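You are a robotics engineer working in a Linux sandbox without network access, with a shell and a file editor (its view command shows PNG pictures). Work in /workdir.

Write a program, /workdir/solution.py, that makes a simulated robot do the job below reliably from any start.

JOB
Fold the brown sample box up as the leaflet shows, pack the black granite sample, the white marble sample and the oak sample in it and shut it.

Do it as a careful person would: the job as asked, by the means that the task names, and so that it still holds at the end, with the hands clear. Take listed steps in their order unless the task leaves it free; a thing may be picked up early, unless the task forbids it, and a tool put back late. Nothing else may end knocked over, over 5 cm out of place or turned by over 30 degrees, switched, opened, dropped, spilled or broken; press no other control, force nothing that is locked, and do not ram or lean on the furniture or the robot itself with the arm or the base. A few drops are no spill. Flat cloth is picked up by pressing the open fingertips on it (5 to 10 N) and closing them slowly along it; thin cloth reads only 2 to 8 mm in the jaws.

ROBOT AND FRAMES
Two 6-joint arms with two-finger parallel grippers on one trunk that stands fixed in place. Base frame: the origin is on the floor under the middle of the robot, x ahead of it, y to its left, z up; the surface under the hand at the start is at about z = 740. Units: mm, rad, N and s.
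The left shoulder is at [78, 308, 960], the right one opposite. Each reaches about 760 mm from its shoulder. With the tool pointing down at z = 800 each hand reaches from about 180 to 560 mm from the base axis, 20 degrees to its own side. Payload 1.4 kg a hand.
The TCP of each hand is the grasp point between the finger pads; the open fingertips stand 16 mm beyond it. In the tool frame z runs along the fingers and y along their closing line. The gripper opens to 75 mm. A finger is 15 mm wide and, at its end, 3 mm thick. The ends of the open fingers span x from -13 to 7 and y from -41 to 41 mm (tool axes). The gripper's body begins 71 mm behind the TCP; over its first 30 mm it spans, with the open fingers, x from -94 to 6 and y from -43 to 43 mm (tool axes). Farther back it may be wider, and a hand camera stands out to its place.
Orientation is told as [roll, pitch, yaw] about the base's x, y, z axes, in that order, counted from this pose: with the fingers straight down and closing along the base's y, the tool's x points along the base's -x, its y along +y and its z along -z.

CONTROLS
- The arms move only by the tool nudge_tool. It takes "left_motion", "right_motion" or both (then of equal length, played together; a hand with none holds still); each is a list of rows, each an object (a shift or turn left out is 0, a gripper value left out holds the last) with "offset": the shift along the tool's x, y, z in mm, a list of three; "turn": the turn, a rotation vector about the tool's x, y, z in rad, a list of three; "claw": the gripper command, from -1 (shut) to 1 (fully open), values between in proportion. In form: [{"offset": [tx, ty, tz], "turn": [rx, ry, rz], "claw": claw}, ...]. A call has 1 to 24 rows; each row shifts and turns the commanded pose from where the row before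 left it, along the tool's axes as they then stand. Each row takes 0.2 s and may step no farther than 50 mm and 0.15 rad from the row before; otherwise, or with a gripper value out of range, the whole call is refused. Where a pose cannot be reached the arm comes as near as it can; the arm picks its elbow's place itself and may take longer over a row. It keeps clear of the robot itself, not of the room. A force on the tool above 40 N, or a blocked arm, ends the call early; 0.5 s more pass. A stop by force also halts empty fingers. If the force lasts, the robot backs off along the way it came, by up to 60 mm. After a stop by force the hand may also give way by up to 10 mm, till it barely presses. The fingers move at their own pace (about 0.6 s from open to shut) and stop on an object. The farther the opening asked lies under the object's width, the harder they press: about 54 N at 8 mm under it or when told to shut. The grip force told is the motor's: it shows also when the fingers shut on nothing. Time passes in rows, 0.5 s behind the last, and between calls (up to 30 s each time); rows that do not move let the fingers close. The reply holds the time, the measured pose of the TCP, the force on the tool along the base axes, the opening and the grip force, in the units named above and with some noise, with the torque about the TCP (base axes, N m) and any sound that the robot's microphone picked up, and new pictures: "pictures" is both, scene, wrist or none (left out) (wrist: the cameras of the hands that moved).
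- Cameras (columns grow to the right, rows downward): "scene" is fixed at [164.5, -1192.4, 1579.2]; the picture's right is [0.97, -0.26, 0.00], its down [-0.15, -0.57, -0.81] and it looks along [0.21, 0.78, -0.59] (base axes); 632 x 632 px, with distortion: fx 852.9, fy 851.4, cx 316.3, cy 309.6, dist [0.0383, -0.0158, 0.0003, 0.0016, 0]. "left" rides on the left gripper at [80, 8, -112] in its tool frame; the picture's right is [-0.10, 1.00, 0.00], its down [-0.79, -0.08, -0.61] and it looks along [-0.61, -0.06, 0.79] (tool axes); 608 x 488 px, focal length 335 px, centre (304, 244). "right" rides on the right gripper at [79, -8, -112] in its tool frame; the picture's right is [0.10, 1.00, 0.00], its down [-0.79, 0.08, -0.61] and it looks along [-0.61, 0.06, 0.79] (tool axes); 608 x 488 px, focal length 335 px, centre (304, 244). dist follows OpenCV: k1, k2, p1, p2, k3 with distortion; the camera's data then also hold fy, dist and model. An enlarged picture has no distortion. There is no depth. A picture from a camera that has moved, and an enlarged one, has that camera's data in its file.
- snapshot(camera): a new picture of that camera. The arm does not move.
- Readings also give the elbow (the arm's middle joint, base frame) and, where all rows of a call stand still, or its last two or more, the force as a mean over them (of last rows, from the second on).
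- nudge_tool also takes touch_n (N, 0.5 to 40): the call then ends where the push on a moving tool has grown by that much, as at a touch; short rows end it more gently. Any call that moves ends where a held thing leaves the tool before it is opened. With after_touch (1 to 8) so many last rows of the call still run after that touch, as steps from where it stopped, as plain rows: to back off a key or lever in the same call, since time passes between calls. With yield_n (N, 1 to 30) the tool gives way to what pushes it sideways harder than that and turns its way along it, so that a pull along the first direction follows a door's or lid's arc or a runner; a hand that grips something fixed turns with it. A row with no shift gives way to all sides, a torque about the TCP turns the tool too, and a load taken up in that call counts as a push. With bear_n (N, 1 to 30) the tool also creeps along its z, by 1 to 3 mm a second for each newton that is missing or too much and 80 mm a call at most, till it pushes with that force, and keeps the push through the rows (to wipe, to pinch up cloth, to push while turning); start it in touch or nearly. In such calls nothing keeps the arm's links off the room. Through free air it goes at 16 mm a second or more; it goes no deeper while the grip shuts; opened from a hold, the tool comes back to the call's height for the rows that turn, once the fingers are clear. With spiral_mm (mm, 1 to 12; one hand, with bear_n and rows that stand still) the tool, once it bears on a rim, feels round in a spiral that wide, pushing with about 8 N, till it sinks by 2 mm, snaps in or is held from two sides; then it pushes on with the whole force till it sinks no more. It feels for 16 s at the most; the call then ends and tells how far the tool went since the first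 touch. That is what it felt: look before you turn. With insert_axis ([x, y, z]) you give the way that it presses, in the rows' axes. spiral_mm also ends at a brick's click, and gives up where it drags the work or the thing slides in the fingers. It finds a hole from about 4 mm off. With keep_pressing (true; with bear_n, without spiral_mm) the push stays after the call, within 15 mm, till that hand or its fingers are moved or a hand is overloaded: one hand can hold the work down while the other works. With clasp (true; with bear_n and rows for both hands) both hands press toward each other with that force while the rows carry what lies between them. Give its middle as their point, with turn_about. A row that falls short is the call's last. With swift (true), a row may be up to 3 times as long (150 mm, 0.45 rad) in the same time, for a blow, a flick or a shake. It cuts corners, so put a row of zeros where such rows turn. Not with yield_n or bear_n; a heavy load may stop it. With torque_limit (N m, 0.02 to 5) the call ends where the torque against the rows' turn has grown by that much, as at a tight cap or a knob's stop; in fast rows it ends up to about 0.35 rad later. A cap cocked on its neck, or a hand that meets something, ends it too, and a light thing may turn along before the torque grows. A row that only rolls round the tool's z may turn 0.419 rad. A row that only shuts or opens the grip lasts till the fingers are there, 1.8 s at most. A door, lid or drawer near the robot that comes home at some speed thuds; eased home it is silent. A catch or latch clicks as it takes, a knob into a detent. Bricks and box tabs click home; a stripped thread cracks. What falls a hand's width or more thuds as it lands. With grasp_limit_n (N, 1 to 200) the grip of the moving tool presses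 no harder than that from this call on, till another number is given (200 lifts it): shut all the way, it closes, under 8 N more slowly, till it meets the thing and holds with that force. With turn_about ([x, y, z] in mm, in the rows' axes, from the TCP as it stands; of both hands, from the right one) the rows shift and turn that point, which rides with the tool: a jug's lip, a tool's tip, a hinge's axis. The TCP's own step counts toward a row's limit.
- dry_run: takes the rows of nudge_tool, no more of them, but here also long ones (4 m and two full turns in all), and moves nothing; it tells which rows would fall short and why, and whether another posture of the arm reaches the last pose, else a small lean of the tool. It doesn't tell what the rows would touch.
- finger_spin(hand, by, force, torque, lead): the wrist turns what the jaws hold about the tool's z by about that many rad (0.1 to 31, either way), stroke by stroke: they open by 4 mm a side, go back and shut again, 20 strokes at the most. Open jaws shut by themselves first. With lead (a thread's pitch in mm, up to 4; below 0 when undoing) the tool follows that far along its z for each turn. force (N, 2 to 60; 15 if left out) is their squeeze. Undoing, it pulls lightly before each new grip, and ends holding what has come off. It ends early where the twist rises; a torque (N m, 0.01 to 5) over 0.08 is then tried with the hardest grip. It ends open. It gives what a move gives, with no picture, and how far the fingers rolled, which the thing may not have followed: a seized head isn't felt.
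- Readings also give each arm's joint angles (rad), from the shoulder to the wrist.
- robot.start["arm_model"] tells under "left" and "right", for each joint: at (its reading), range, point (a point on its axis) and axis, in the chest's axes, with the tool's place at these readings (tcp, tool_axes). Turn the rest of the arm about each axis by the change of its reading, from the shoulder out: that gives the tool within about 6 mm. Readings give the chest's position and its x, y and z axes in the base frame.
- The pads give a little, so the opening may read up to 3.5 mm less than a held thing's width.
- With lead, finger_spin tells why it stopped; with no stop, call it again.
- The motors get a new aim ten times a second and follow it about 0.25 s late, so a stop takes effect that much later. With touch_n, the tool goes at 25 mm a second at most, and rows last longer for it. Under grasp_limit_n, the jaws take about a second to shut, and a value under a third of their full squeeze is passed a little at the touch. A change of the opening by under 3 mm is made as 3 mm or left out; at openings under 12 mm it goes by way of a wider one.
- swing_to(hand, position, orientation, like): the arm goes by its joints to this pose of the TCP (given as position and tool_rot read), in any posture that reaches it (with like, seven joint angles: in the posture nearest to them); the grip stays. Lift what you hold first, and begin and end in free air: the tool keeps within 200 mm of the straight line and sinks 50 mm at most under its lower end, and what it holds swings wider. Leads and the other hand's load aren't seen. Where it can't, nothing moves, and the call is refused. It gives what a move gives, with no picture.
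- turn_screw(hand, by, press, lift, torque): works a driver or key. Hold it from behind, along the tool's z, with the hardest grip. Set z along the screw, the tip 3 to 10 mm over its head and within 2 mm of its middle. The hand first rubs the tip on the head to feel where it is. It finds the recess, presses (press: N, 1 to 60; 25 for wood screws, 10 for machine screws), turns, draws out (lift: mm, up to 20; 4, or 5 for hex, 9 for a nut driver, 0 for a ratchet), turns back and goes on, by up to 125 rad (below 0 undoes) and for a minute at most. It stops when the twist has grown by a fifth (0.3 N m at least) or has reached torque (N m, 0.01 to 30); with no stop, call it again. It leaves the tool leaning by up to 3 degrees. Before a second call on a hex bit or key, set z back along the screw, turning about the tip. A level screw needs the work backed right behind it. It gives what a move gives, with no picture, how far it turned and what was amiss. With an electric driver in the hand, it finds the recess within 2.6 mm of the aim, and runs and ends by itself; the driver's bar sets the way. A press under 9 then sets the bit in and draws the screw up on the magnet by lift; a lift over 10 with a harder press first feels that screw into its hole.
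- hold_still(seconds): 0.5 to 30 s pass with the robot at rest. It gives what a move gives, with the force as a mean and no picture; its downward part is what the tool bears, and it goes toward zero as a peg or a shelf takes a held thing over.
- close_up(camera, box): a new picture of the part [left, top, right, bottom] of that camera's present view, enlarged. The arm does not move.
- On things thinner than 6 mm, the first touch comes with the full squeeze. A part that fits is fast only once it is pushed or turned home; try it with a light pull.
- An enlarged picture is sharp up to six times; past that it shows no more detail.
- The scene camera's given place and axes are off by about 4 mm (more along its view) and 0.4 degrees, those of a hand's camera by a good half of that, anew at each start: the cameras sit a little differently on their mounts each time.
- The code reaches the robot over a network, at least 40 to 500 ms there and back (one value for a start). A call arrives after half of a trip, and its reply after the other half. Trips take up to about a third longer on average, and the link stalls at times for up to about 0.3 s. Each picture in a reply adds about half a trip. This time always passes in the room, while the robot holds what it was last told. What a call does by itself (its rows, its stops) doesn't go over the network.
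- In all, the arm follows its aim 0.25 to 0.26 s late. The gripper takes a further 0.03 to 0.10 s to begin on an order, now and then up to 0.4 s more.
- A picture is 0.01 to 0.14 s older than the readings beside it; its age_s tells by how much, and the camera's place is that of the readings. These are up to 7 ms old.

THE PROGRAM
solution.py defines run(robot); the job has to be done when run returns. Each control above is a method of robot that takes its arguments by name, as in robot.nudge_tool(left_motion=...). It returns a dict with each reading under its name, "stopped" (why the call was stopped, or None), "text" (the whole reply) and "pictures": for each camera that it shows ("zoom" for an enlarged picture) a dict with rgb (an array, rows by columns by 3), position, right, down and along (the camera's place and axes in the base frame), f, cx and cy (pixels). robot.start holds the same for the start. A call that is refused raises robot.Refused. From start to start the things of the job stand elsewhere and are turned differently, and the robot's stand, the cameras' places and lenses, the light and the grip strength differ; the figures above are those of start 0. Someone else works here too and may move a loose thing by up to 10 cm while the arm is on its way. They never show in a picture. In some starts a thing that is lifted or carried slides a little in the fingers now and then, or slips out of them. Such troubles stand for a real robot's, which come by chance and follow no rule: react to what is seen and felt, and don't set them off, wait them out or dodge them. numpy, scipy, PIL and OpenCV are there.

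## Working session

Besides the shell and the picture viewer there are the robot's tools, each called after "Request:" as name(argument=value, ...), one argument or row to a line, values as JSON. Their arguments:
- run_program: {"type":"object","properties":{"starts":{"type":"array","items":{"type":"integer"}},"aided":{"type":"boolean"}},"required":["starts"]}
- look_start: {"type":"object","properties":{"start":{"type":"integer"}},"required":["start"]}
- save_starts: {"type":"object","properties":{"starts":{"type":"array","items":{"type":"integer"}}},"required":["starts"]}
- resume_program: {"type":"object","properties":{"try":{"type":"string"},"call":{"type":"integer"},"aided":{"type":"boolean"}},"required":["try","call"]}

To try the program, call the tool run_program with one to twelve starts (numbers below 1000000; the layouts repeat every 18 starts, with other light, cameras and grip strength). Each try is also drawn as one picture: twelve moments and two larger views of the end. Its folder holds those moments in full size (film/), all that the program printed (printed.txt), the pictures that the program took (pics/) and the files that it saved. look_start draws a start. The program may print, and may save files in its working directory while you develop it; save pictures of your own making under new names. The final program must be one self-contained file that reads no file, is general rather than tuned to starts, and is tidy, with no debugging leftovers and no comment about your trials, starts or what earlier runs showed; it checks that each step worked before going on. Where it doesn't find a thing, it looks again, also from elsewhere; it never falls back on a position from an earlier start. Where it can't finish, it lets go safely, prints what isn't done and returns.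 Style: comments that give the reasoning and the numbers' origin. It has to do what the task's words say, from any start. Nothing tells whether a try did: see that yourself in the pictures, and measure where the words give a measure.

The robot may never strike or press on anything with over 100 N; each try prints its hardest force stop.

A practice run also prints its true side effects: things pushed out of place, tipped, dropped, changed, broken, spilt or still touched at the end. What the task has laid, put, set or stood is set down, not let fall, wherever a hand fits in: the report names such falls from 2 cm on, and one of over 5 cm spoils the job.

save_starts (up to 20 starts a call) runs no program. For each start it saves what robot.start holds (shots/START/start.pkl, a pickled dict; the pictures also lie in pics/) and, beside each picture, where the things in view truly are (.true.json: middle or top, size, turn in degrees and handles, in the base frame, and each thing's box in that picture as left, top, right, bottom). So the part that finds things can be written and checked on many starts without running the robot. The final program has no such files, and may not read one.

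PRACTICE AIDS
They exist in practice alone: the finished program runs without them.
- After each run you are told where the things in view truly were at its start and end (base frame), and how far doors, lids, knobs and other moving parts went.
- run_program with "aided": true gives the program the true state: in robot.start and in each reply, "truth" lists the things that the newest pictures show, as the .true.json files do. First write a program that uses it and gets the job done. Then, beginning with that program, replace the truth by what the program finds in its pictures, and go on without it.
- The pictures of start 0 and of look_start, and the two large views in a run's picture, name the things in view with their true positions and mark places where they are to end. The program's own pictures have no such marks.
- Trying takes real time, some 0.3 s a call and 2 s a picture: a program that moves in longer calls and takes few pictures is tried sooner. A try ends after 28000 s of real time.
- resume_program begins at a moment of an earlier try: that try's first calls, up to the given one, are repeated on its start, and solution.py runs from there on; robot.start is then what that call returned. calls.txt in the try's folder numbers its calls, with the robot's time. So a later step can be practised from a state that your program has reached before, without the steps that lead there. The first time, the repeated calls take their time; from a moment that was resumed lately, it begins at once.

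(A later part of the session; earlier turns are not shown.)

```bash
cd /workdir; cat src/m_moves.py
```

```text
# ---------------------------------------------------------------- choosing how to stand
def rots(axis, deg):
    return Rotation.from_rotvec(np.radians(deg)[..., None] * axis).as_matrix()


def finger_edges(sides):
    """Points along the four edges of the fingers from the tips up (measured in close-ups): sides (1, -1) is the shut pair."""
    d = np.arange(0, 50.0, 0.5)
    thick = np.interp(d, [0, 26, 65], [3, 6.3, 20])
    return np.vstack([np.c_[x + 0 * d, s * thick, -d] for x in (6.5, -6.2 - 0.87 * d) for s in sides])


def lowest(R):
    """How far the middle of the fingertips stands over their lowest corner."""
    return 6.4 * np.abs(R[..., 2, 0]) + 3 * np.abs(R[..., 2, 1])


def against(box, name, u, v, R, sides=(1, -1)):
    """Where the shut fingertips are when they lie behind (u, v) of a panel and touch its outer face or its edge."""
    panel = PANELS[name]
    o, Rp = box.frames[name]
    P = finger_edges(sides) @ R.T @ Rp + [u, v, 0]
    behind = (P[:, 0] <= panel.length) & (P[:, 1] >= panel.lo[1]) & (P[:, 1] <= panel.hi[1])
    return box.on(name, u, v, -CARD / 2 - P[behind, 2].max())


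def strain(rig, h, q, room, width, blocks=(), near=(), others=()):
    """Cost of arm postures: joints near their limits, and little room to the plate, the table and the panels."""
    floor = block([0, 0, TABLE - 50], [2000, 2000, 50])
    gap = np.minimum(rig.gap(h, q, width, others, blocks), rig.gap(h, q, width, (), [floor, *near], fingers=False))
    return 400 * np.maximum(0, 0.2 - room) + 2000 * np.maximum(0, 0.03 - room) + 2 * np.maximum(0, 15 - gap) + 20 * np.maximum(0, 3 - gap)


def stance(rig, path, pushes, spots, blocks, near, hands=HANDS, width=0.0, hold_width=60.0, tools=None):
    """Choose the hand that works along path, its orientation, and where and how the other hand holds the card down.

    blocks are kept clear of the working fingers too, near only of the rest of that hand.
    """
    rng, best = rig.rng, None
    for h in hands:
        arm, mate = rig.arms[h], rig.arms[other(h)]
        if tools is None:
            way, tilt = rng.uniform(0, 2 * math.pi, 500), rng.uniform(0, 30, 500)
            R = rots(np.c_[np.cos(way), np.sin(way), 0 * way], tilt) @ rots(EZ, rng.uniform(0, 360, 500)) @ DOWN
            # The slanted edge of the fingers overhangs by 41 degrees, so it must not be what pushes.
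            cost = 0.7 * tilt + 150 * np.maximum(0, -(R[:, :, 0] @ A(pushes).T).min(1) - 0.25)
        else:
            R, cost = tools
        q, room = arm.ik(A(path), R[:, None] if R.ndim == 3 else R)
        keep = np.argsort(cost + 400 * np.maximum(0, 0.2 - room.min(1)))[:60]
        R, q, cost = R[keep], q[keep], cost[keep] + strain(rig, h, q[keep], room[keep], width, blocks, near).max(1)
        p, bonus = spots(rng, 1500)
        tilt = rng.uniform(-35, 35, len(p))
        Rh = rots(EZ, rng.uniform(0, 360, len(p))) @ rots(EY, tilt) @ DOWN
        p = p + lowest(Rh)[:, None] * EZ
        qh, room = mate.ik(p, Rh)
        hold = 0.4 * np.abs(tilt) + bonus
        keep = np.argsort(hold + 400 * np.maximum(0, 0.2 - room))[:250]
        p, Rh, qh = p[keep], Rh[keep], qh[keep]
        hold = hold[keep] + strain(rig, mate.name, qh, room[keep], hold_width, [*blocks, *near])
        keep = np.argsort(hold)[:120]
        for i in np.argsort(cost)[:14]:
            gap = rig.gap(mate.name, qh[keep], hold_width, [(qk, width) for qk in q[i]], fixed=False)
            total = cost[i] + hold[keep] + 0.5 * np.maximum(0, 40 - gap) + 20 * np.maximum(0, 10 - gap)
            k = keep[total.argmin()]
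            if best is None or total.min() < best[0]:
                best = total.min(), h, R[i], (p[k], Rh[k]), (cost[i], hold[k], gap[total.argmin()])
    print("stance", best[1], round(best[0]), A(best[4]))
    return best[1:4]


def patch(box, name, u0, u1, v0, v1):
    """Places on a flat panel for the holding hand; the nearer its middle the better."""
    def spots(rng, n):
        t = rng.uniform(-1, 1, (n, 2))
        o, R = box.frames[name]
        uv = A([u0 + u1, v0 + v1]) / 2 + t * [u1 - u0, v1 - v0] / 2
        return o + uv @ R[:, :2].T + CARD / 2 * EZ, 4 * dot(t, t)
    return spots


# ---------------------------------------------------------------- moves
def rest_pose(rig, h):
    arm = rig.arms[h]
    return arm.ik(A([270, 380 * arm.side, 900.0]), Rz(20 * arm.side) @ DOWN)[0]


def withdraw(rig, h, height=75):
    """Straight up, till the fingertips are over the walls; at the end of the arm's reach the tool tips outward."""
    arm = rig.arms[h]
    p, R = arm.true(arm.aim)
    if p[2] < TABLE + height - 5:
        rig.play({h: rig.line(h, [(p + 4 * EZ, R)], step=4) + rig.line(h, [above(arm, p, R, TABLE + height - p[2])], step=15)[1:]}, rest=0)


def above(arm, p, R, lift):
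    Rs = rots(unit(cross(p - arm.base, EZ)), np.arange(0, 40, 2.0)) @ R
    room = arm.ik(p + lift * EZ, Rs)[1]
    return p + lift * EZ, Rs[np.argmax(room >= min(0.04, room.max()))]


def reach(rig, goals, blocks):
    """Bring the hands to goals {hand: (tip, R, claw)}, in an order in which they pass each other."""
    qs = {h: rig.arms[h].ik(*above(rig.arms[h], p, R, 0))[0] for h, (p, R, claw) in goals.items()}
    for h in goals:
        mate = rig.arms[other(h)]
        if rig.gap(h, qs[h], 75, fixed=False) < 15:
            withdraw(rig, mate.name)
            rig.travel(mate.name, rest_pose(rig, mate.name), blocks=blocks, rest=0)
        withdraw(rig, h)
        if not rig.arms[h].synced:
            rig.anchor(h)
        rig.travel(h, qs[h], goals[h][2], blocks, rest=1)
        if np.linalg.norm(rig.error(h)) > 5:
            e = rig.error(h)
            rig.anchor(h)
            rig.play({h: [(qs[h], goals[h][2], None)]})
            print("ANCHOR", h, e, rig.error(h))


def touch(rig, h, p, R, claw=None):
    """Set the fingertips down on what lies at p. A push given before they are down would swing the soft wrist aside."""
    rig.play({h: rig.line(h, [(p + 6 * EZ, R)], step=15, claw=claw) + [(rig.arms[h].ik(p + k * EZ, R)[0], rig.arms[h].claw if claw is None else claw, None)
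                                                             for k in (3, 0, -2, -4)]})
    return rig.arms[h].true()


def hold_down(rig, h, p, R, force=16):
    arm = rig.arms[h]
    q = arm.ik(*touch(rig, h, p, R))[0]
    rig.play({h: [(q, arm.claw, -f * force * EZ) for f in (0.4, 0.7, 1)]}, rest=0)


def leaning(e, lean, tilt, flip):
    """Jaws closing along e; the tool's top leans toward e by lean, and about e by tilt."""
    return rv(cross(EZ, e) * math.radians(lean)) @ rv(e * math.radians(tilt)) @ np.c_[cross(e * flip, -EZ), e * flip, -EZ]


def clear_of(rig, h, q, blocks):
    mate = rig.arms[other(h)]
    if rig.gap(h, q, 75, fixed=False).min() < 25:
        withdraw(rig, mate.name)
        rig.travel(mate.name, rest_pose(rig, mate.name), blocks=blocks, rest=0)


def stroke(rig, box, name, top, dwell=2.0, hands=HANDS):
    panel = PANELS[name]
    o, Rp = box.folded({name: 0}).frames[name]
    e = unit(Rp[:, 0] * [1, 1, 0])
    L, rest = panel.length + (name == 'top') * PANELS['inner'].length, box.angles[name]
    flat = rest < 9
    edge = L * cosd(rest) + 1.5 * sind(rest)
    inside = 14 if flat else min(68 - edge, 35)
    wide = min(inside + edge + (9 if flat else 14), 75)
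    lean0 = 4 if flat else 2

    def pose(v, lean, tilt, flip):
        R = leaning(e, lean, tilt, flip)
        return o + v * Rp[:, 1] - inside * e + flip * R[:, 1] * wide / 2 + (1.5 + 6.4 * abs(R[2, 0])) * EZ, R
    best = None
    for h in hands:
        options = [(v, tilt, flip, end) for v in (-15, 0, 15) for tilt in range(-25, 26, 5) for flip in (1, -1) for end in (-44, -39, -34)]
        poses = [[pose(v, lean, tilt, flip) for lean in (lean0, end)] for v, tilt, flip, end in options]
        q, room = rig.arms[h].ik(A([[p for p, R in o] for o in poses]), A([[R for p, R in o] for o in poses]))
        cost = strain(rig, h, q, room, wide, box.blocks(without=[name])).max(1)
        cost += A([0.1 * abs(v) + 0.9 * abs(tilt) + 2 * (44 + end) for v, tilt, flip, end in options])
        if best is None or cost.min() < best[0]:
            best = cost.min(), h, options[cost.argmin()], q[cost.argmin()]
    _, h, (v, tilt, flip, end), q = best
    arm = rig.arms[h]

    def state():
        p, R = arm.true()
        return 'w%.0f g%.0f u%.0f l%.0f a%s|' % (arm.width, arm.grip, (p - flip * R[:, 1] * arm.width / 2 - o) @ e, math.degrees(math.asin(flip * R[2, 1])), [v for k, v in short(rig).items() if k == name or k == 'inner' or k[:3] == name[:3] and 'side' in name])

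    def row(lean, width, claw, press, share=1.0, pull=0.0):
        R = rv(cross(EZ, e) * math.radians(lean)) @ R0
        half = flip * R[:, 1] * width / 2
        return arm.ik(a + half, R)[0], claw_of(claw), np.r_[-press * EZ - pull * e, cross(half, share * press * EZ)]
    p, R = pose(v, lean0, tilt, flip)
    clear_of(rig, h, q, box.blocks())
    if np.linalg.norm(arm.true(arm.aim)[0] - p) > 70 or np.linalg.norm(logr(arm.true(arm.aim)[1].T @ R)) > 0.3:
        reach(rig, {h: (p + 60 * EZ, R, claw_of(wide))}, box.blocks())
        rig.last = rig.call('snapshot', camera=h)
    p, R0 = touch(rig, h, p, R, claw_of(wide))
    a = p - flip * R0[:, 1] * arm.width / 2
    s = state()
    rig.play({h: [row(0, w, 0, f, 0.5 if flat else 1) for w, f in zip(np.linspace(wide, inside + edge, 4), (6, 11, 15, 15))]},
             rest=6, grasp_limit_n=12 if flat else 7)
    s += state()
    p, R0 = arm.true()
    a, w = p - flip * R0[:, 1] * arm.width / 2, arm.width
    d, turn = max(0, w - edge), end - lean0
    al0 = math.degrees(math.atan2(L * sind(rest), w))

    def width_at(lean):
        al = al0 - lean
        return (d * cosd(al) + math.sqrt(max(0, L * L - (d * sind(al)) ** 2))) * cosd(al0) + w - d - edge
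    if rest > 50:
        d = -(a - o) @ e
    last = max(5, d * cosd(end) + L * cosd(top + end) + 2 if top + end <= 90 else (d * sind(top) + 3) / sind(top + end))
    if rest > 50:
        rig.play({h: [row(lean, x, last, 17, 1, 1) for lean, x in zip(np.linspace(0, turn, 9), np.linspace(w, last, 9))]})
        s += state()
    elif w > edge - 6:
        rig.play({h: [row(lean, width_at(lean), last, 17, 1, 0 if flat else 3.5) for lean in np.linspace(0, turn, 10)]}, rest=3, **({'grasp_limit_n': 4} if name == 'top' else {}))
        s += state()
    else:
        turn = 0
    if turn and last + 7 < arm.width < L - 8 and not flat:
        rig.play({h: [row(turn, x, last, f) for x, f in zip(np.linspace(arm.width, last, 5), (3, 7, 11, 15, 15))]}, grasp_limit_n=15)
        s += state()
    if turn and arm.width < L - 8 and not flat:
        rig.call("hold_still", seconds=dwell)
        s += state()
    rig.play({h: [row(turn, x, x, 10) for x in np.linspace(arm.width, wide, 4)[1:]] + [row(lean, wide, wide, 4) for lean in np.linspace(turn, 0, 4)[1:]]},
             rest=0, grasp_limit_n=200)
    b = tbox(rig, False)
    withdraw(rig, h, 25)
    print(name, h[0], round(best[0]), best[2], s, b.angles[name], b.pose - box.pose)


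def fold_ear(rig, box, name, top, spots, restore=False):
    panel, start = PANELS[name], box.angles[name]
    states = [box.folded({name: a}) for a in np.linspace(start, top, math.ceil((top - start) / 11) + 1)]
    few = states[::max(1, len(states) // 3)] + states[-1:]
    v = -6 * np.sign(box.frames[name][1][2, 1])

    def out(b):
        return panel.length - np.interp(b.angles[name], [0, 60], [7, 17])
    h, R, (ph, Rh) = stance(rig, [box.on(name, out(box), v, -25) + 45 * EZ] + [b.on(name, out(b), v, -8) for b in few],
                            [b.frames[name][1][:, 2] for b in few], spots, box.blocks([name, panel.parent]), box.blocks() + states[-1].blocks())
    arm = rig.arms[h]
    first = against(box, name, out(box), v, R) - 12 * unit(box.frames[name][1][:, 2] * [1, 1, 0])
    reach(rig, {other(h): (ph + 60 * EZ, Rh, claw_of(60)), h: (first + 50 * EZ, R, -1)}, box.blocks())
    hold_down(rig, other(h), ph, Rh, 10)
    track = rig.line(h, [(first, R)], step=15)
    rig.play({h: track + [(arm.ik(against(b, name, out(b), v, R), R)[0], -1, 0.6 * b.frames[name][1][:, 2]) for b in states]}, rest=12)
    print(" swept", name, short(rig), rig.error(h))
    back = [box.folded({name: a}) for a in np.linspace(top, 0.58 * (top - 12) - 20, 5)]
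    rig.play({h: [(arm.ik(against(b, name, out(b), v, R), R)[0], -1, None) for b in back]}, rest=0)
    withdraw(rig, h)
    if restore:
        side = panel.parent
        v = 0.7 * (box.frames[name][0] - box.frames[side][0]) @ box.frames[side][1][:, 1]
        out, home = (against(box.folded({side: a}), side, 36, v, R) for a in (50, 96))
        rig.play({h: rig.line(h, [(out + 45 * EZ, R), (out, R)], step=20) + [(arm.ik(out + t * (home - out), R)[0], -1, None) for t in (.3, .6, .8, 1, 1, 1, .7, .4)]}, rest=0)
        withdraw(rig, h)
    withdraw(rig, other(h))


# y and z of the leading fingertip, opening, outward lean
ROLL_PATH = A([(188, 5, 0, 38, 0, 0), (170, 7, 0, 38, -1, 0), (164, 25, 0, 38, -.5, 1), (154, 45, 0, 38, -.7, 1), (136, 65, 40, 30, -1, .7), (111, 79, 60, 20, -1, 0),
               (84, 83, 60, 10, -1, 0), (62, 78, 60, 0, -1, -.5), (50, 65, 55, 0, 0, -1.5), (47, 49, 50, 0, 0, -2), (50, 36, 46, 0, 1, -2.5), (58, 26, 36, 0, 2, -2)], float)


PALM = A([-88, 0, -87.0])


def roll_front(rig, box):
    Y = box.R[:, 1]

    def pose(y, z, width, lean, fy, fz, tilt, flip):
        R = rv(cross(EZ, Y) * math.radians(lean)) @ leaning(Y, 0, tilt, flip)
        return box.at(0, y, z) + flip * R[:, 1] * width / 2 + 48 * cross(Y * flip, -EZ), R
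    options = [(tilt, flip) for tilt in range(-20, 21, 5) for flip in (1, -1)]
    table = [[pose(*k, *o) for k in ROLL_PATH[::2]] + [pose(72, 20, 12, 0, 0, 0, 28 * o[1], o[1])] for o in options]
    ps, Rs = A([[p for p, R in row] for row in table]), A([[R for p, R in row] for row in table])
    h, R, (ph, Rh) = stance(rig, ps, None, patch(box, "base", -110, -20, -20, 20),
                            [], box.blocks(["inner"]), width=55, tools=(Rs, A([0.5 * abs(t) for t, f in options])))
    tilt, flip = option = options[np.abs(Rs - R).sum((1, 2, 3)).argmin()]
    arm = rig.arms[h]
    first, R = pose(*ROLL_PATH[0], *option)
    reach(rig, {other(h): (ph + 60 * EZ, Rh, claw_of(60)), h: (first + 55 * EZ, R, -1)}, box.blocks())
    hold_down(rig, other(h), ph, Rh)
    rig.go(h, first + 2 * EZ, R, step=15)

    def lead():
        p, R = arm.true()
        return (p - flip * R[:, 1] * arm.width / 2 - box.o) @ box.R

    def tell(tag):
        snap(rig, box.at(0, 80, 30), 70)
        print(tag, [truth(rig).get(k, {}).get('now') for k in ('front wall', 'wall top', 'inner wall', 'left side', 'left front ear')], arm.width, arm.grip, lead(), arm.force[2])
    ks = np.vstack([np.linspace(a, b, 4)[1:] for a, b in zip(ROLL_PATH[:-1], ROLL_PATH[1:])])
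    rig.play({h: [(arm.ik(*pose(*k, *option))[0], claw_of(k[2]), box.R @ [0, *k[4:]]) for k in ks]}, rest=0)
    for f in (8, 11, 14, 16):
        z = lead()[2] - 6
        if z < 24:
            break
        y = np.interp(z, [25, 45], [58, 48])
        rig.play({h: [(arm.ik(*pose(y, z, 40, 0, 0, 0, *option))[0], claw_of(40), f * (-EZ + max(0, 45 - z) / 60 * Y))]}, rest=3)
        tell(f)
    rig.play({h: [(arm.ik(*pose(68, z, 16, 0, 0, 0, t, flip))[0], claw_of(16), None) for z, t in [*np.linspace((lead()[2], tilt), (24, 28 * flip), 6), (19, 28 * flip), (15, 28 * flip)]]})
    tell('tilt')
    p, R = pose(73, lead()[2], 10, 0, 0, 0, 28 * flip, flip)
    for f, g in ((3, 25), (12, 5), (20, 5), (26, 5), (26, 20), (26, 3), (26, 20), (26, 3)):
        F = -f * (EZ + 0.1 * Y)
        push = np.r_[F, cross(R @ PALM, F)]
        rig.play({h: [(arm.ik(p + F * k / 12, R)[0], -1, push) for k in (0.9, 1)]}, rest=4, grasp_limit_n=g)
        tell((f, g))
    rig.play({h: [(arm.aim, claw_of(34), push)] * 3 + [(arm.aim, claw_of(34), None)]}, grasp_limit_n=200)
    withdraw(rig, h)
    withdraw(rig, other(h))
    tell('end')


def choose(rig, options, poses, cost, width, blocks=(), near=(), hands=HANDS):
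    """The hand and the option whose poses strain the arm least."""
    table = [poses(*option) for option in options]
    p, R = A([[p for p, R in row] for row in table]), A([[R for p, R in row] for row in table])
    own, best = A([cost(*option) for option in options]), None
    for h in hands:
        q, room = rig.arms[h].ik(p, R)
        total = own + strain(rig, h, q, room, width, blocks, near).max(1)
        if best is None or total.min() < best[0]:
            best = total.min(), h, options[total.argmin()], q[total.argmin()]
    return best
```

```bash
cd /workdir; cat src/n_site.py src/x_dev.py dev/e.py; cat mk.sh dev/smoke.py dev/lib.py
```

```text
# ---------------------------------------------------------------- where to work
CELL, CORNER, CELLS = 10.0, A([-200.0, -900.0]), (110, 160)
GRID = np.stack([*np.meshgrid(*(CORNER[i] + CELL * np.arange(CELLS[i]) for i in (0, 1)), indexing="ij"), np.full(CELLS, TABLE)], -1)


def depth_map(inside):
    """How far each cell of the table's plane lies inside a region (below 0: outside)."""
    a, b = (cv2.distanceTransform(m.astype(np.uint8), cv2.DIST_L2, 5) for m in (inside, ~inside))
    return CELL * (a - b - 0.5 * np.sign(a - b))


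def look_up(field, P):
    return map_coordinates(field, np.moveaxis((P[..., :2] - CORNER) / CELL, -1, 0), order=1, mode="nearest")


def placed(poses, P):
    """Points of a box at the origin, for each of a stack of box poses."""
    return np.einsum("bij,...j->b...i", rots(EZ, poses[:, 2]), P) + (poses * [1, 1, 0]).reshape(-1, *[1] * (P.ndim - 1), 3)


def footprint(box):
    return np.vstack([np.linspace(box.on(name, *a), box.on(name, *b), 2 + int(np.linalg.norm(b - a) / 30))[1:]
                      for name, panel in PANELS.items() for a, b in zip(panel.outline, np.roll(panel.outline, 1, 0))])


def stroke_job(name):
    o, Rp = Box([0, 0, 0]).frames[name]
    e = Rp[:, 0]
    options = [(v, tilt, flip) for v in (-15, 15) for tilt in (-10, 0, 10) for flip in (1, -1)]
    table = [[(o + v * Rp[:, 1] - 20 * e + flip * R[:, 1] * w / 2 + 2 * EZ, R)
              for R, w in ((leaning(e, 4, tilt, flip), 75), (leaning(e, -42, tilt, flip), 50))] for v, tilt, flip in options]
    return HANDS, table, A([0.9 * abs(tilt) for v, tilt, flip in options]), A([o - 35 * e, o + 65 * e])


def job_cost(rig, poses, job):
    hands, table, own, feet = job
    p = placed(poses, A([[p for p, R in row] for row in table]))
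    R = np.einsum("bij,okjl->bokil", rots(EZ, poses[:, 2]), A([[R for p, R in row] for row in table]))
    best = np.full(len(poses), 500.0)
    for h in hands:
        q, room = rig.arms[h].ik(p, R)
        cost = own + 400 * np.maximum(0, 0.2 - room).max(-1)
        fair = np.nonzero(cost < np.minimum(70, cost.min(1, keepdims=True) + 15))
        np.minimum.at(best, fair[0], own[fair[1]] + strain(rig, h, q[fair], room[fair], 70).max(-1))
    feet = placed(poses, feet)
    return best + 3 * np.maximum(0, 10 - look_up(rig.firm, feet).min(1)) + 3 * np.maximum(0, 20 - look_up(rig.clear, feet).min(1))


def site(rig, box, jobs, later=(), turn=True):
    """The pose of the box, not far from its present one, from which the jobs (and if cheaply, the later ones) are best done."""
    steps = np.arange(-240, 241, 20.0), np.arange(-90, 91, 7.5) if turn else [0]
    d = np.stack(np.meshgrid(steps[0][3:-3], steps[0] * 1.5, steps[1], indexing="ij"), -1).reshape(-1, 3)
    effort = np.linalg.norm(d * [1, 1, 3], axis=1)
    cost, poses = 0.03 * effort + 8 * (effort > 0), box.pose + d
    edge = footprint(Box([0, 0, 0], box.angles))
    now = look_up(rig.clear, placed(box.pose[None], edge)).min()
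    for t in (1, 0.75, 0.5, 0.25):
        way = placed(box.pose + t * (poses - box.pose), edge)
        cost = cost + 3 * np.maximum(0, 50 - look_up(rig.firm, way.mean(1)))
        cost = cost + 2 * np.maximum(0, (20 if t == 1 else min(now, 8)) - look_up(rig.clear, way).min(1))
        poses, cost = poses[cost < cost.min() + 60], cost[cost < cost.min() + 60]
    for weight, limit, job in [(1, 500, job) for job in jobs] + [(0.25, 20, job) for job in later]:
        cost = cost + weight * np.minimum(job_cost(rig, poses, job), limit)
        keep = np.argsort(cost)[:600]
        poses, cost = poses[keep], cost[keep]
    print("site", box.pose, poses[0], round(cost[0]), [round(job_cost(rig, poses[:1], j)[0]) for j in [*jobs, *later]])
    return poses[0]


def carry(rig, box, goal):
    """Take the box by a wall that stands and slide it to the goal."""
    n = math.ceil(np.linalg.norm((goal - box.pose) * [1, 1, 4]) / 16)
    if n == 0:
        return
    walls = [name for name in ("far side", "near side", "front") if box.angles[name] > 65]

    def pose(t, wall, v, tilt, flip):
        b = Box(box.pose + t * (goal - box.pose), box.angles, box.table)
        o, Rp = b.frames[wall]
        return b.on(wall, 20, v, 3.5 * (wall == "front")), leaning(unit(Rp[:, 2] * [1, 1, 0]), box.angles[wall] - 90, tilt, flip)
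    options = [(wall, v, tilt, flip) for wall in walls for v in (-30, 30) for tilt in (-20, 0, 20) for flip in (1, -1) if tilt * flip <= 0]
    cost, h, option, q = choose(rig, options, lambda *o: [pose(t, *o) for t in (0, 0.5, 1)],
                                lambda wall, v, tilt, flip: 0.3 * abs(tilt), 45)
    arm = rig.arms[h]
    p, R = pose(0, *option)
    clear_of(rig, h, q, box.blocks())
    reach(rig, {h: (p + 45 * EZ, R, claw_of(40))}, box.blocks())
    rig.play({h: rig.line(h, [(p, R)], step=15)}, rest=0)
    rig.play({h: [(arm.aim, -1, None)]}, rest=8, grasp_limit_n=10)
    rig.play({h: [(arm.ik(*pose(t, *option))[0], -1, None) for t in np.linspace(0, 1, n + 1)[1:]]})
    w = arm.width
    rig.play({h: [(arm.aim, claw_of(30), None)]}, grasp_limit_n=200)
    withdraw(rig, h)
    print("carry", h, round(cost), option, w, tbox(rig).pose - goal)


def upright_job(hands, points, tilts=(0, -20)):
    """A job for jaws that close along the box's y at these points."""
    options = [(tilt * flip, flip) for tilt in tilts for flip in (1, -1)]
    return (hands, [[(A(p) + TABLE * EZ, leaning(EY, lean, *o)) for *p, lean in points] for o in options],
            A([0.5 * abs(tilt) for tilt, flip in options]), A([[0, 0, TABLE]]))


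PLACES = [(38, 24), (-38, 24), (0, -41)]


def pack(rig, box, centre, yaw, place):
    def poses(across, tilt, flip, end):
        R = leaning(Rz(yaw + 90 * across) @ EY, 0, tilt, flip)
        R1 = Rz(box.pose[2] + 180 * end - yaw) @ R
        return [(centre - 3 * EZ, R), (centre + 70 * EZ, R), (box.at(*place, 85), R1), (box.at(*place, 10), R1)]
    options = [(across, tilt * flip, flip, end) for across in (0, 1) for tilt in range(-40, 11, 10) for flip in (1, -1) for end in (0, 1)]
    cost, h, option, q = choose(rig, options, poses, lambda across, tilt, flip, end: 25 * across + 0.5 * abs(tilt), 60, near=box.blocks())
    arm = rig.arms[h]
    take, high, over, put = poses(*option)
    clear_of(rig, h, q, box.blocks())
    reach(rig, {h: (*high, 1)}, box.blocks())
    rig.play({h: rig.line(h, [take], step=15)})
    rig.play({h: [(arm.aim, -1, None)]}, rest=3)
    w = arm.width
    rig.play({h: rig.line(h, [high], step=20)}, rest=0)
    rig.travel(h, q[2], blocks=box.blocks())
    rig.play({h: rig.line(h, [(put[0] - 3 * EZ, put[1])], step=12)})
    rig.play({h: [(arm.aim, claw_of(w + 10), None)]})
    withdraw(rig, h)
    print("pack", h, round(cost), option, w)


def raise_lid(rig, box, top=55):
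    def pose(angle, v, tilt, flip):
        b = box.folded({"back": angle})
        R = leaning(box.R[:, 1], angle + box.angles["lid"] + box.angles["flap"] - 90, tilt, flip)
        return b.on("flap", 14, v), R
    options = [(v, tilt * flip, flip) for v in (-30, 0, 30) for tilt in (-20, -10, 0, 10) for flip in (1, -1)]
    angles = np.linspace(box.angles["back"], top, 12)
    cost, h, option, q = choose(rig, options, lambda *o: [pose(a, *o) for a in angles[[0, 6, -1]]], lambda v, tilt, flip: 0.3 * abs(tilt), 40)
    arm = rig.arms[h]
    p, R = pose(angles[0], *option)
    clear_of(rig, h, q, box.blocks())
    reach(rig, {h: (p + 45 * EZ, R, claw_of(40))}, box.blocks())
    rig.play({h: rig.line(h, [(p, R)], step=15)}, rest=0)
    rig.play({h: [(arm.aim, -1, None)]}, rest=8, grasp_limit_n=8)
    rig.play({h: [(arm.ik(*pose(a, *option))[0], -1, None) for a in angles[1:]]}, rest=10)
    snap(rig, box.at(0, -80, 60), 150)
    s = short(rig)
    rig.play({h: [(arm.ik(*pose(a, *option))[0], -1, None) for a in angles[-2:3:-2]]}, rest=0)
    rig.play({h: [(arm.aim, claw_of(45), None)]}, grasp_limit_n=200)
    p, R = arm.true(arm.aim)
    rig.go(h, p - 35 * R[:, 2], R, step=15)
    print("raise", h, round(cost), option, s)


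def lid_states(box, back=90):
    start = box.angles["back"]
    return ([box.folded({"back": a, "lid": max(8, box.angles["lid"])}) for a in np.linspace(start, back, 10)]
            + [box.folded({"back": back, "lid": a}) for a in np.linspace(max(8, box.angles["lid"]), 180 - back, 16)[1:]])


def shut_lid(rig, box):
    states = [box] + lid_states(box)

    def pose(b, lean, tilt, flip):
        up = b.angles["back"] + b.angles["lid"]
        R = leaning(-box.R[:, 1], np.interp(up, [20, 150], [lean, 0]), tilt, flip)
        corner = b.on("lid", PANELS["lid"].length, 0, -CARD / 2)
        d = unit(-box.R[:, 1] - (-box.R[:, 1] @ R[:, 2]) * R[:, 2])
        hooked = corner + min(22, (corner[2] - box.table - 6) / -R[2, 2]) * R[:, 2] + 6 * d
        flat = b.on("lid", PANELS["lid"].length - 22, 0, -CARD / 2 - 2)
        return (flat if (hooked - flat) @ b.frames["lid"][1][:, 2] > 0 else hooked), R
    options = [(lean, tilt, flip) for lean in (38, 25) for tilt in (-20, -10, 0, 10, 20) for flip in (1, -1)]
    cost, h, option, q = choose(rig, options, lambda *o: [pose(b, *o) for b in states[::5]], lambda lean, tilt, flip: 38 - lean + 0.3 * abs(tilt), 0)
    arm = rig.arms[h]
    p, R = pose(box, *option)
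    p = p - 20 * box.R[:, 1]
    clear_of(rig, h, q, box.blocks())
    reach(rig, {h: (p + 60 * EZ, R, -1)}, box.blocks())
    rig.play({h: rig.line(h, [(p, R)], step=20) + [(arm.ik(*pose(b, *option))[0], -1, None) for b in states[:16]]})
    print("shut", h, round(cost), option)
    for i in range(16, len(states), 2):
        rig.play({h: [(arm.ik(*pose(b, *option))[0], -1, None) for b in states[i:i + 2]]})
        snap(rig, box.at(0, 0, 50), 120)
        print({k: v for k, v in short(rig).items() if k in ('back', 'lid', 'flap') or 'wing' in k}, rig.error(h) @ box.R)
    for f in (4, 9):
        rig.play({h: [(arm.aim, -1, -f * EZ)]}, rest=4)
        snap(rig, box.at(0, 0, 50), 120)
        print(f, {k: v for k, v in short(rig).items() if k in ('back', 'lid', 'flap') or 'wing' in k}, rig.error(h) @ box.R)
    withdraw(rig, h, 170)
    snap(rig, box.at(0, 0, 50), 120)


# ---------------------------------------------------------------- dev helpers
def truth(rig):
    return {t["name"].replace("brown sample box ", ""): t for t in rig.last.get("truth", [])}
def angles(rig):
    return {k: v["now"] for k, v in truth(rig).items() if "now" in v and abs(v["now"]) > 0.4}
def true_box(rig):
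    b = truth(rig).get("brown sample box")
    return None if b is None else (b["centre"], (b["yaw"]) % 360 - 180, b["tilt"])
def save(rig, name, **kw):
    d = {k: v for k, v in rig.__dict__.items() if k not in ("robot", "last", "arms", "box")}
    if hasattr(rig, "box"): d["box"] = (rig.box.pose, rig.box.angles, rig.box.table)
    pickle.dump((d, {h: a.__dict__ for h, a in rig.arms.items()}, kw), open(name + ".pkl", "wb"))
    print("CHECKPOINT", name, rig.calls)
def load(robot, path):
    d, arms, kw = pickle.load(open("/workdir/runs/" + path + ".pkl", "rb"))
    rig = Rig.__new__(Rig); rig.__dict__.update(d); rig.arms = {}
    for h, a in arms.items():
        rig.arms[h] = Arm.__new__(Arm); rig.arms[h].flex = np.zeros(6); rig.arms[h].synced = False; rig.arms[h].push = None; rig.arms[h].__dict__.update(a)
    rig.robot, rig.last = robot, robot.start
    if "box" in d: rig.box = Box(*d["box"])
    return rig, kw
def zoom(rig, P, half=60):
    u, v = Cam(rig.scene).project(A(P, float))
    u = min(max(u, half), 632 - half); v = min(max(v, half), 632 - half)
    r = rig.call("close_up", camera="scene", box=[int(u - half), int(v - half), int(u + half), int(v + half)])
    if "truth" in r: rig.last = r
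    return r
def park(rig, h):
    arm = rig.arms[h]
    rig.travel(h, arm.ik(A([260, 400 * arm.side, 915.]), Rz(25 * arm.side) @ DOWN)[0])
def dev_calibrate(rig):
    rig.scene = dict(rig.robot.start["pictures"]["scene"]); rig.scene["rgb"] = None
    c, th, _ = true_box(rig)
    pose = A([c[0], c[1], th], float)
    shots = []
    for h in HANDS: rig.anchor(h)
    park(rig, "left")
    for h, sg in (("right", -1), ("left", 1)):
        arm = rig.arms[h]
        for dx, dy, z, pitch, lean, roll in [(-30, -40, 910, -5, 0, 0), (-30, -40, 865, -10, 20, 70), (-30, -20, 835, -25, -20, 0), (-30, -40, 865, -10, -15, -70), (-30, 0, 825, 0, 15, -20)]:
            p = A([c[0] + dx, c[1] + dy, z])
            if h == 'left': p += [-20, 60, 0]; pitch -= 12
            az = math.degrees(math.atan2(p[1] - 300 * sg, p[0] - 60))
            q, e = arm.ik(p, Rz(az) @ Ry(pitch) @ Rx(lean) @ Rz(roll) @ DOWN)
            rig.travel(h, np.clip(q, arm.lim[:, 0] + .05, arm.lim[:, 1] - .05), rest=3)
            e0 = rig.error(h); qq, lag = arm.q.copy(), arm.lag.copy()
            r = rig.call("snapshot", camera=h)
            cam = Cam(r["pictures"][h], *arm.camera(*arm.true()))
            P, at, n, e = locate_camera(cam, pose, hand_mask(h))
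            cam.rgb = None
            print(h[0], len(P), round(e, 2), e0, end=' ')
            if len(P) > 80 and e < 0.4: shots.append((h, qq, lag, cam, P, at, n, pose))
        park(rig, h)
    pose2, e = calibrate(rig, shots, pose)
    print("pose", pose, pose2, "res", np.round(e.std(0), 2))
    rig.pose = pose2
def tool(z, y):
    z = unit(z); y = unit(y - z * (y @ z))
    return np.c_[np.cross(y, z), y, z]
def montage(name, ims, cols=4, size=400):
    if not ims: return
    ims = [cv2.resize(i, (size, size * i.shape[0] // i.shape[1]), interpolation=cv2.INTER_AREA) for i in ims]
    ims = [np.pad(i, ((0, size - i.shape[0]), (0, 0), (0, 0))) for i in ims]
    while len(ims) % cols: ims.append(ims[0] * 0)
    cv2.imwrite(name + ".png", np.vstack([np.hstack(ims[i:i + cols]) for i in range(0, len(ims), cols)])[..., ::-1])

TRUE_NAME = {n: n.replace("far", "left").replace("near", "right") for n in PANELS}
TRUE_NAME.update({"front": "front wall", "top": "wall top", "inner": "inner wall", "back": "back wall", "flap": "lid flap", "far wing": "left lid wing", "near wing": "right lid wing"})
def tbox(rig, pic=True):
    """box from truth, shifted into the arms' frame"""
    if pic: zoom(rig, [*rig.box.pose[:2], 760] if hasattr(rig, 'box') else [350, -80, 740], 170)
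    T = truth(rig)
    old = getattr(rig, 'box', None)
    ang = dict(old.angles) if old else {}
    ang.update({n: T[t]["now"] for n, t in TRUE_NAME.items() if t in T})
    c, th, tilt = true_box(rig) or (old.pose - rig.delta[:3], old.pose[2] - rig.delta[2], 0)
    b = Box([c[0], c[1], th], ang)
    # refine the turn from the far-off panels' middles
    a, w = 0, 1.0 * 100 ** 2
    for n in ("lid", "flap", "far wing", "near wing", "inner", "far side", "near side", "front", "back"):
        if TRUE_NAME[n] in T and n not in ("far wing", "near wing") and abs(ang.get(n, 0)) < 1:
            m = b.on(n, *(PANELS[n].lo + PANELS[n].hi) / 2) - b.o; t = A(T[TRUE_NAME[n]]["centre"]) - b.o
            a += m[0] * t[1] - m[1] * t[0]; w += m[0] ** 2 + m[1] ** 2
    rig.box = Box(A([c[0], c[1], th + math.degrees(a / w)]) + rig.delta[:3], ang, TABLE + rig.delta[3])
    return rig.box
def show(rig, tag=""):
    b = tbox(rig)
    print(tag, b.pose, {k: round(v) for k, v in b.angles.items() if abs(v) > 1}, 'tilt', true_box(rig)[2], 'call', rig.calls)
    return b
IMS = []
def snap(rig, P, half=70): IMS.append(zoom(rig, P, half)['pictures']['zoom']['rgb'])
def short(rig): return {n: round(truth(rig)[t]["now"]) for n, t in TRUE_NAME.items() if t in truth(rig) and abs(truth(rig)[t]["now"]) > 1}

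def dev_ground(rig, edge=190, foot=((630, 160), (665, -265)), board=(464, 290, -103)):
    rig.firm = depth_map(GRID[..., 0] > edge)
    a, b = A(foot, float); t = unit(b - a); n = A([-t[1], t[0]])
    d = GRID[..., :2] - a
    taken = (d @ n > 0) & (d @ t > 0) & (d @ t < np.linalg.norm(b - a))
    taken |= (np.abs((GRID - [*board[:2], TABLE]) @ Rz(board[2])) < [50, 130, 1]).all(-1)
    rig.clear = depth_map(~taken)
def fold_flat(rig, name, want, top, dwell):
    for k in range(5):
        b = tbox(rig)
        if b.angles[name] >= want: break
        stroke(rig, b, name, top, dwell if b.angles[name] > 25 else 1)
def fake(rig, pose=None, **kw): pass
import time
def run(robot):
    rig,kw=load(robot,'051_start16/d')
    dev_ground(rig)
    t=time.time()
    try:
        roll_front(rig,rig.box); fake(rig,front=90,top=90,inner=90,far_side=88,near_side=88)
        b=show(rig)
        save(rig,'e')
        montage('m',IMS); IMS.clear()
        if b.angles['front']<80 and 'truth' in rig.last: return
        carry(rig,b,site(rig,b,[stroke_job(n) for n in ('far wing','near wing','flap')]))
        fold_flat(rig,'far wing',84,155,8); fold_flat(rig,'near wing',84,155,8); fold_flat(rig,'flap',96,175,10); fake(rig,far_wing=88,near_wing=88,flap=98)
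        b=show(rig)
        carry(rig,b,site(rig,b,[upright_job(('left',),[(38,30,10,0),(-38,30,80,0),(0,-36,80,0)]),upright_job(('right',),[(0,-282,15,0),(0,-190,170,55),(0,-290,20,-30),(0,-90,180,-15),(0,50,50,0)])]))
        for (c,yaw),place in zip((((381,309,762),-100),((464,290,762),-107),((547,270,762),-101)),PLACES):
            pack(rig,tbox(rig),A(c)+rig.delta[[0,1,3]],yaw,place)
        b=show(rig); save(rig,'f')
        raise_lid(rig,b); fake(rig,back=13)
        b=show(rig); save(rig,'g')
        shut_lid(rig,b)
        show(rig)
    finally:
        montage('n',IMS)
        print(time.time()-t,time.process_time(),rig.delta)
#!/bin/bash
cd /workdir; cat src/[a-w]_*.py src/x_dev.py ${1:-dev/e.py} > solution.py; python3 -c "import ast;ast.parse(open('solution.py').read())"
# kinematic smoke test of solution.py: perfect tracking, nothing moves
import sys,os,pickle
src=open('/workdir/solution.py').read()
os.makedirs('/tmp/smoke',exist_ok=True); os.chdir('/tmp/smoke')
exec(compile(src,'/workdir/solution.py','exec'))
class FR:
    class Refused(Exception): pass
    def __init__(s,n): s.start=pickle.load(open(f'/workdir/shots/{n}/start.pkl','rb'))
def call(self,name,**kw):
    self.calls+=1
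    for a in self.arms.values():
        a.q=a.aim.copy(); a.width=(a.claw+1)*37.5
    p=self.robot.start['pictures']
    return dict(stopped=None,text='',pictures=dict(p,zoom=p['scene']))
Rig.call=call
def tbox(rig,pic=True): return rig.box
def true_box(rig): return rig.box.pose,rig.box.pose[2],0
def fake(rig,pose=None,**kw): rig.box=Box(rig.box.pose if pose is None else pose,rig.box.angles|{k.replace('_',' '):v for k,v in kw.items()},rig.box.table)
_carry=carry
def carry(rig,box,goal): _carry(rig,box,goal); fake(rig,goal)
run(FR(int(sys.argv[1]) if len(sys.argv)>1 else 16))
import glob
exec(''.join(open(f).read() for f in sorted(glob.glob('/workdir/src/[a-x]_*.py'))))
class FakeRobot:
    def __init__(s,n): s.start=pickle.load(open(f'/workdir/shots/{n}/start.pkl','rb'))
```

```bash
cd /workdir; cat src/e_vis.py; ls runs | tail -15; ls runs/057*; cat runs/057*/printed.txt | tail -60
```

```text
# ---------------------------------------------------------------- cameras
class Cam:
    def __init__(self, pic, p=None, R=None):
        self.rgb = pic["rgb"]
        self.p = A(pic["position"], float) if p is None else p
        self.R = np.c_[pic["right"], pic["down"], pic["along"]] if R is None else R
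        self.f = A([pic["f"], pic.get("fy", pic["f"])])
        self.c = A([pic["cx"], pic["cy"]])
        self.dist = pic.get("dist")

    def project(self, P, p=None, R=None):
        d = (P - (self.p if p is None else p)) @ (self.R if R is None else R)
        xy = d[..., :2] / np.maximum(d[..., 2:], 1.0)
        if self.dist is not None:
            k1, k2, p1, p2, k3 = self.dist
            x, y = xy[..., 0], xy[..., 1]
            r2 = np.minimum(x * x + y * y, 1.0)
            g = 1 + r2 * (k1 + r2 * (k2 + r2 * k3))
            xy = np.stack([x * g + 2 * p1 * x * y + p2 * (r2 + 2 * x * x),
                           y * g + p1 * (r2 + 2 * y * y) + 2 * p2 * x * y], -1)
        return self.c + self.f * xy


HALF = [(0, 181.3), (33.4, 181.3), (34.7, 184.5), (66, 184.5), (67.4, 181.3), (85.4, 181.3), (88.2, 135.5), (88.2, 128.5),
        (92.5, 128.5), (92.5, 87), (91.5, 81.5), (91.5, 78.5), (94.6, 78.5), (94.6, 138.8), (126, 138.8), (136, 119),
        (136, 78.5), (138, 78.5), (138, -78.5), (136, -78.5), (136, -112.5), (126, -131.5), (94.6, -131.5), (94.6, -78.5),
        (91, -78.5), (91, -128.5), (86.8, -128.5), (86.8, -135), (93.3, -135.2), (102, -140.5), (110.3, -150.5),
        (119.3, -165.6), (125, -177.3), (125, -259.8), (87.5, -275), (86.8, -281.8), (81.5, -282), (70, -319.6), (0, -319.6)]
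OUTLINE = A(HALF + [(-x, y) for x, y in HALF[::-1]])
SLOT = A([(32, 73.6), (68.6, 73.6), (68.6, 78.3), (32, 78.3), (32, 73.6)])


def outline_samples(step=4):
    P, N = [], []
    for poly in (OUTLINE, SLOT, SLOT[::-1] * [-1, 1]):
        for a, b in zip(poly[:-1], poly[1:]):
            L = np.linalg.norm(b - a)
            if L >= 6:
                t = (b - a) / L
                for s in np.linspace(2, L - 2, max(1, int(L / step))):
                    P.append([*(a + t * s), 3.0])
                    N.append([-t[1], t[0], 0])
    return A(P), A(N)


def box_frame(pose):
    return A([pose[0], pose[1], TABLE]), Rz(pose[2])


def hand_mask(h):
    m = np.zeros((488, 608), np.uint8)
    cv2.fillPoly(m, [A([(0, 400), (60, 300), (150, 245), (195, 175), (232, 175), (230, 330), (365, 330), (365, 185), (415, 185),
                        (580, 370), (500, 488), (0, 488)])], 1)
    return m if h == "right" else m[:, ::-1].copy()


def match_outline(cam, pose, mask, reach):
    P0, N = outline_samples()
    o, Rb = box_frame(pose)
    P, N = P0 @ Rb.T + o, N @ Rb.T
    f = cam.rgb.astype(np.float32)
    F = cv2.GaussianBlur(f[..., 0] - f[..., 2], (0, 0), 0.7)
    H, W = F.shape
    uv = cam.project(P)
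    t = cam.project(P + np.cross(N, EZ)) - uv
    n = np.c_[-t[:, 1], t[:, 0]] / (np.linalg.norm(t, axis=1)[:, None] + 1e-9)
    n *= np.sign(((cam.project(P + N) - uv) * n).sum(1))[:, None]
    ok = (uv > 5).all(1) & (uv < [W - 5, H - 5]).all(1) & ((P - cam.p) @ cam.R[:, 2] > 30)
    s = np.arange(-reach - 1, reach + 1.01, 0.25)
    q = uv[:, None] + s[None, :, None] * n[:, None]
    v = map_coordinates(F, [q[..., 1] - 0.5, q[..., 0] - 0.5], order=1, mode="nearest")
    g, s = v[:, :-4] - v[:, 4:], s[2:-2]
    m = map_coordinates(mask, [q[..., 1], q[..., 0]], order=0, mode="nearest")[:, 2:-2]
    g = g * (m == 0)
    ok &= (m[:, len(s) // 2] == 0) & (g.max(1) > 8)
    w = np.clip(g - 0.6 * g.max(1)[:, None], 0, None) * (np.abs(s - s[g.argmax(1)][:, None]) < 2)
    at = uv + ((w * s).sum(1) / (w.sum(1) + 1e-9))[:, None] * n
    return P0[ok], at[ok], n[ok]


def locate_camera(cam, pose, mask, reaches=(40, 30, 20, 12, 6, 3, 2, 2)):
    p0, R0 = cam.p, cam.R
    o, Rb = box_frame(pose)
    x = np.zeros(6)
    for reach in reaches:
        P, at, n = match_outline(cam, pose, mask, reach)
        Pw = P @ Rb.T + o

        def res(x):
            return np.r_[((cam.project(Pw, p0 + x[:3], rv(x[3:]) @ R0) - at) * n).sum(1), x[:3] / 60 * reach, x[3:] / 0.3 * reach]
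        r = least_squares(res, x, loss="cauchy", f_scale=max(0.4, reach / 4), x_scale=[1, 1, 1, .003, .003, .003], max_nfev=12)
        x = r.x
        cam.p, cam.R = p0 + x[:3], rv(x[3:]) @ R0
    e = np.abs(r.fun[:-6])
    good = e < 1.0
    return P[good], at[good], n[good], np.median(e) if len(e) else 9


CAL_SIGMA = np.r_[np.radians([0.7, 1, 1, 2.2, 2, 2]), 2.3, 2.3, 2.3, np.radians([0.25] * 3), 0.5, 0.7, 0.7]


def calibrate(rig, shots, pose):
    """shots: (hand, q, lag, cam, P, at, n)."""
    infos = []
    o, Rb = box_frame(pose)
    for h, q, lag, cam, P, at, n, pose_k in shots:
        ok, Rk = box_frame(pose_k)
        pc, Rc = Rk.T @ (cam.p - ok), Rk.T @ cam.R
        def res(x):
            return ((cam.project(P, pc + x[:3], rv(x[3:]) @ Rc) - at) * n).sum(1)
        J = A([(res(d) - res(d * 0)) / d.sum() for d in np.diag([.1] * 3 + [3e-4] * 3)]).T
        C = np.linalg.inv(J.T @ J / 1.0 ** 2 + 1e-6 * np.eye(6)) + np.diag([0.6] * 3 + [0.002] * 3) ** 2
        infos.append((pc, Rc, np.linalg.cholesky(np.linalg.inv(C)).T))

    def res(x):
        o, Rb = box_frame(x[30:33])
        out = [x[:30] / np.r_[CAL_SIGMA, CAL_SIGMA], (x[30:33] - pose) / 30]
        for s, (pc, Rc, L) in zip(shots, infos):
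            arm = rig.arms[s[0]]
            cal = x[:15] if s[0] == "left" else x[15:30]
            p, R = arm.camera(*arm.fk(s[1] + arm.bend(s[1], cal) + s[2]), cal)
            out.append(L @ np.r_[Rb.T @ (p - o) - pc, logr(Rb.T @ R @ Rc.T)])
        return np.concatenate(out)
    x0 = np.r_[rig.arms["left"].cal, rig.arms["right"].cal, pose]
    r = least_squares(res, x0, loss="soft_l1", f_scale=2.0, x_scale=np.r_[CAL_SIGMA, CAL_SIGMA, 1, 1, 1])
    rig.arms["left"].cal, rig.arms["right"].cal = r.x[:15], r.x[15:30]
    return r.x[30:33], r.fun[33:].reshape(-1, 6)
043_start16
044_start16
045_start16
046_start16
047_start16
048_start16
049_start16
050_start16
051_start16
052_start16
053_start16
054_start16
055_start16
056_start16
057_start16
calls.txt
e.pkl
film
film.png
m.png
pics
printed.txt
solution.py
stance left 29 [15.3  3.8 19.5]
ANCHOR left [-3.3  2.9 -3.3] [1.5 0.9 0.7]
8 [89.0, 47.5, 82.8, 84.8, 91.3] 39.8 1.1 [-47.8  55.3  36. ] 5.0
11 [87.9, 47.4, 92.4, 85.2, 89.3] 39.8 1.4 [-48.1  59.1  32.3] 9.2
14 [88.9, 49.3, 107.5, 86.3, 89.5] 40.0 2.2 [-47.8  58.9  11.6] 8.3
TEXT 233 ['stopped in row 5 (left hand): the held thing left the tool; the commanded pose is now the measured one']
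tilt [90.5, 50.8, 116.5, 87.6, 90.3] 15.8 2.7 [-47.4  71.9  20.2] 7.3
(3, 25) [90.6, 57.5, 121.7, 87.8, 90.0] 8.5 28.0 [-47.4  78.   21.4] 1.1
(12, 5) [90.6, 58.8, 120.5, 87.9, 90.0] 8.5 27.7 [-47.1  77.5  19.8] 17.5
(20, 5) [90.5, 59.5, 119.9, 88.0, 90.0] 8.5 28.0 [-46.8  77.4  19. ] 25.3
(26, 5) [90.5, 60.2, 119.3, 88.0, 90.0] 8.5 28.1 [-48.1  78.4  15.3] 31.0
(26, 20) [90.5, 60.4, 119.0, 88.0, 90.0] 8.5 28.3 [-49.   79.3  14.9] 30.5
(26, 3) [90.5, 60.5, 118.9, 88.0, 90.0] 8.5 28.7 [-48.4  78.8  15.1] 30.0
(26, 20) [90.5, 60.6, 118.9, 88.0, 90.0] 8.5 28.0 [-48.6  78.9  15.1] 29.9
(26, 3) [90.5, 60.7, 118.8, 88.0, 90.0] 8.5 28.5 [-48.6  78.9  15. ] 30.5
end [52.0, 36.6, 70.3, 81.5, 87.0] 33.5 0.0 [-46.   62.8  74.2] -3.8
 [392.4 -14.7  12.6] {'front': 52, 'top': 37, 'inner': 70, 'flap': 31, 'far side': 82, 'far front ear': 87, 'far back ear': 85, 'near side': 83, 'near front ear': 84, 'near back ear': 86} tilt 0 call 256
CHECKPOINT e 256
130.2661623954773 1.102718102 [ 2.4  3.3  0.8 -1. ]
```

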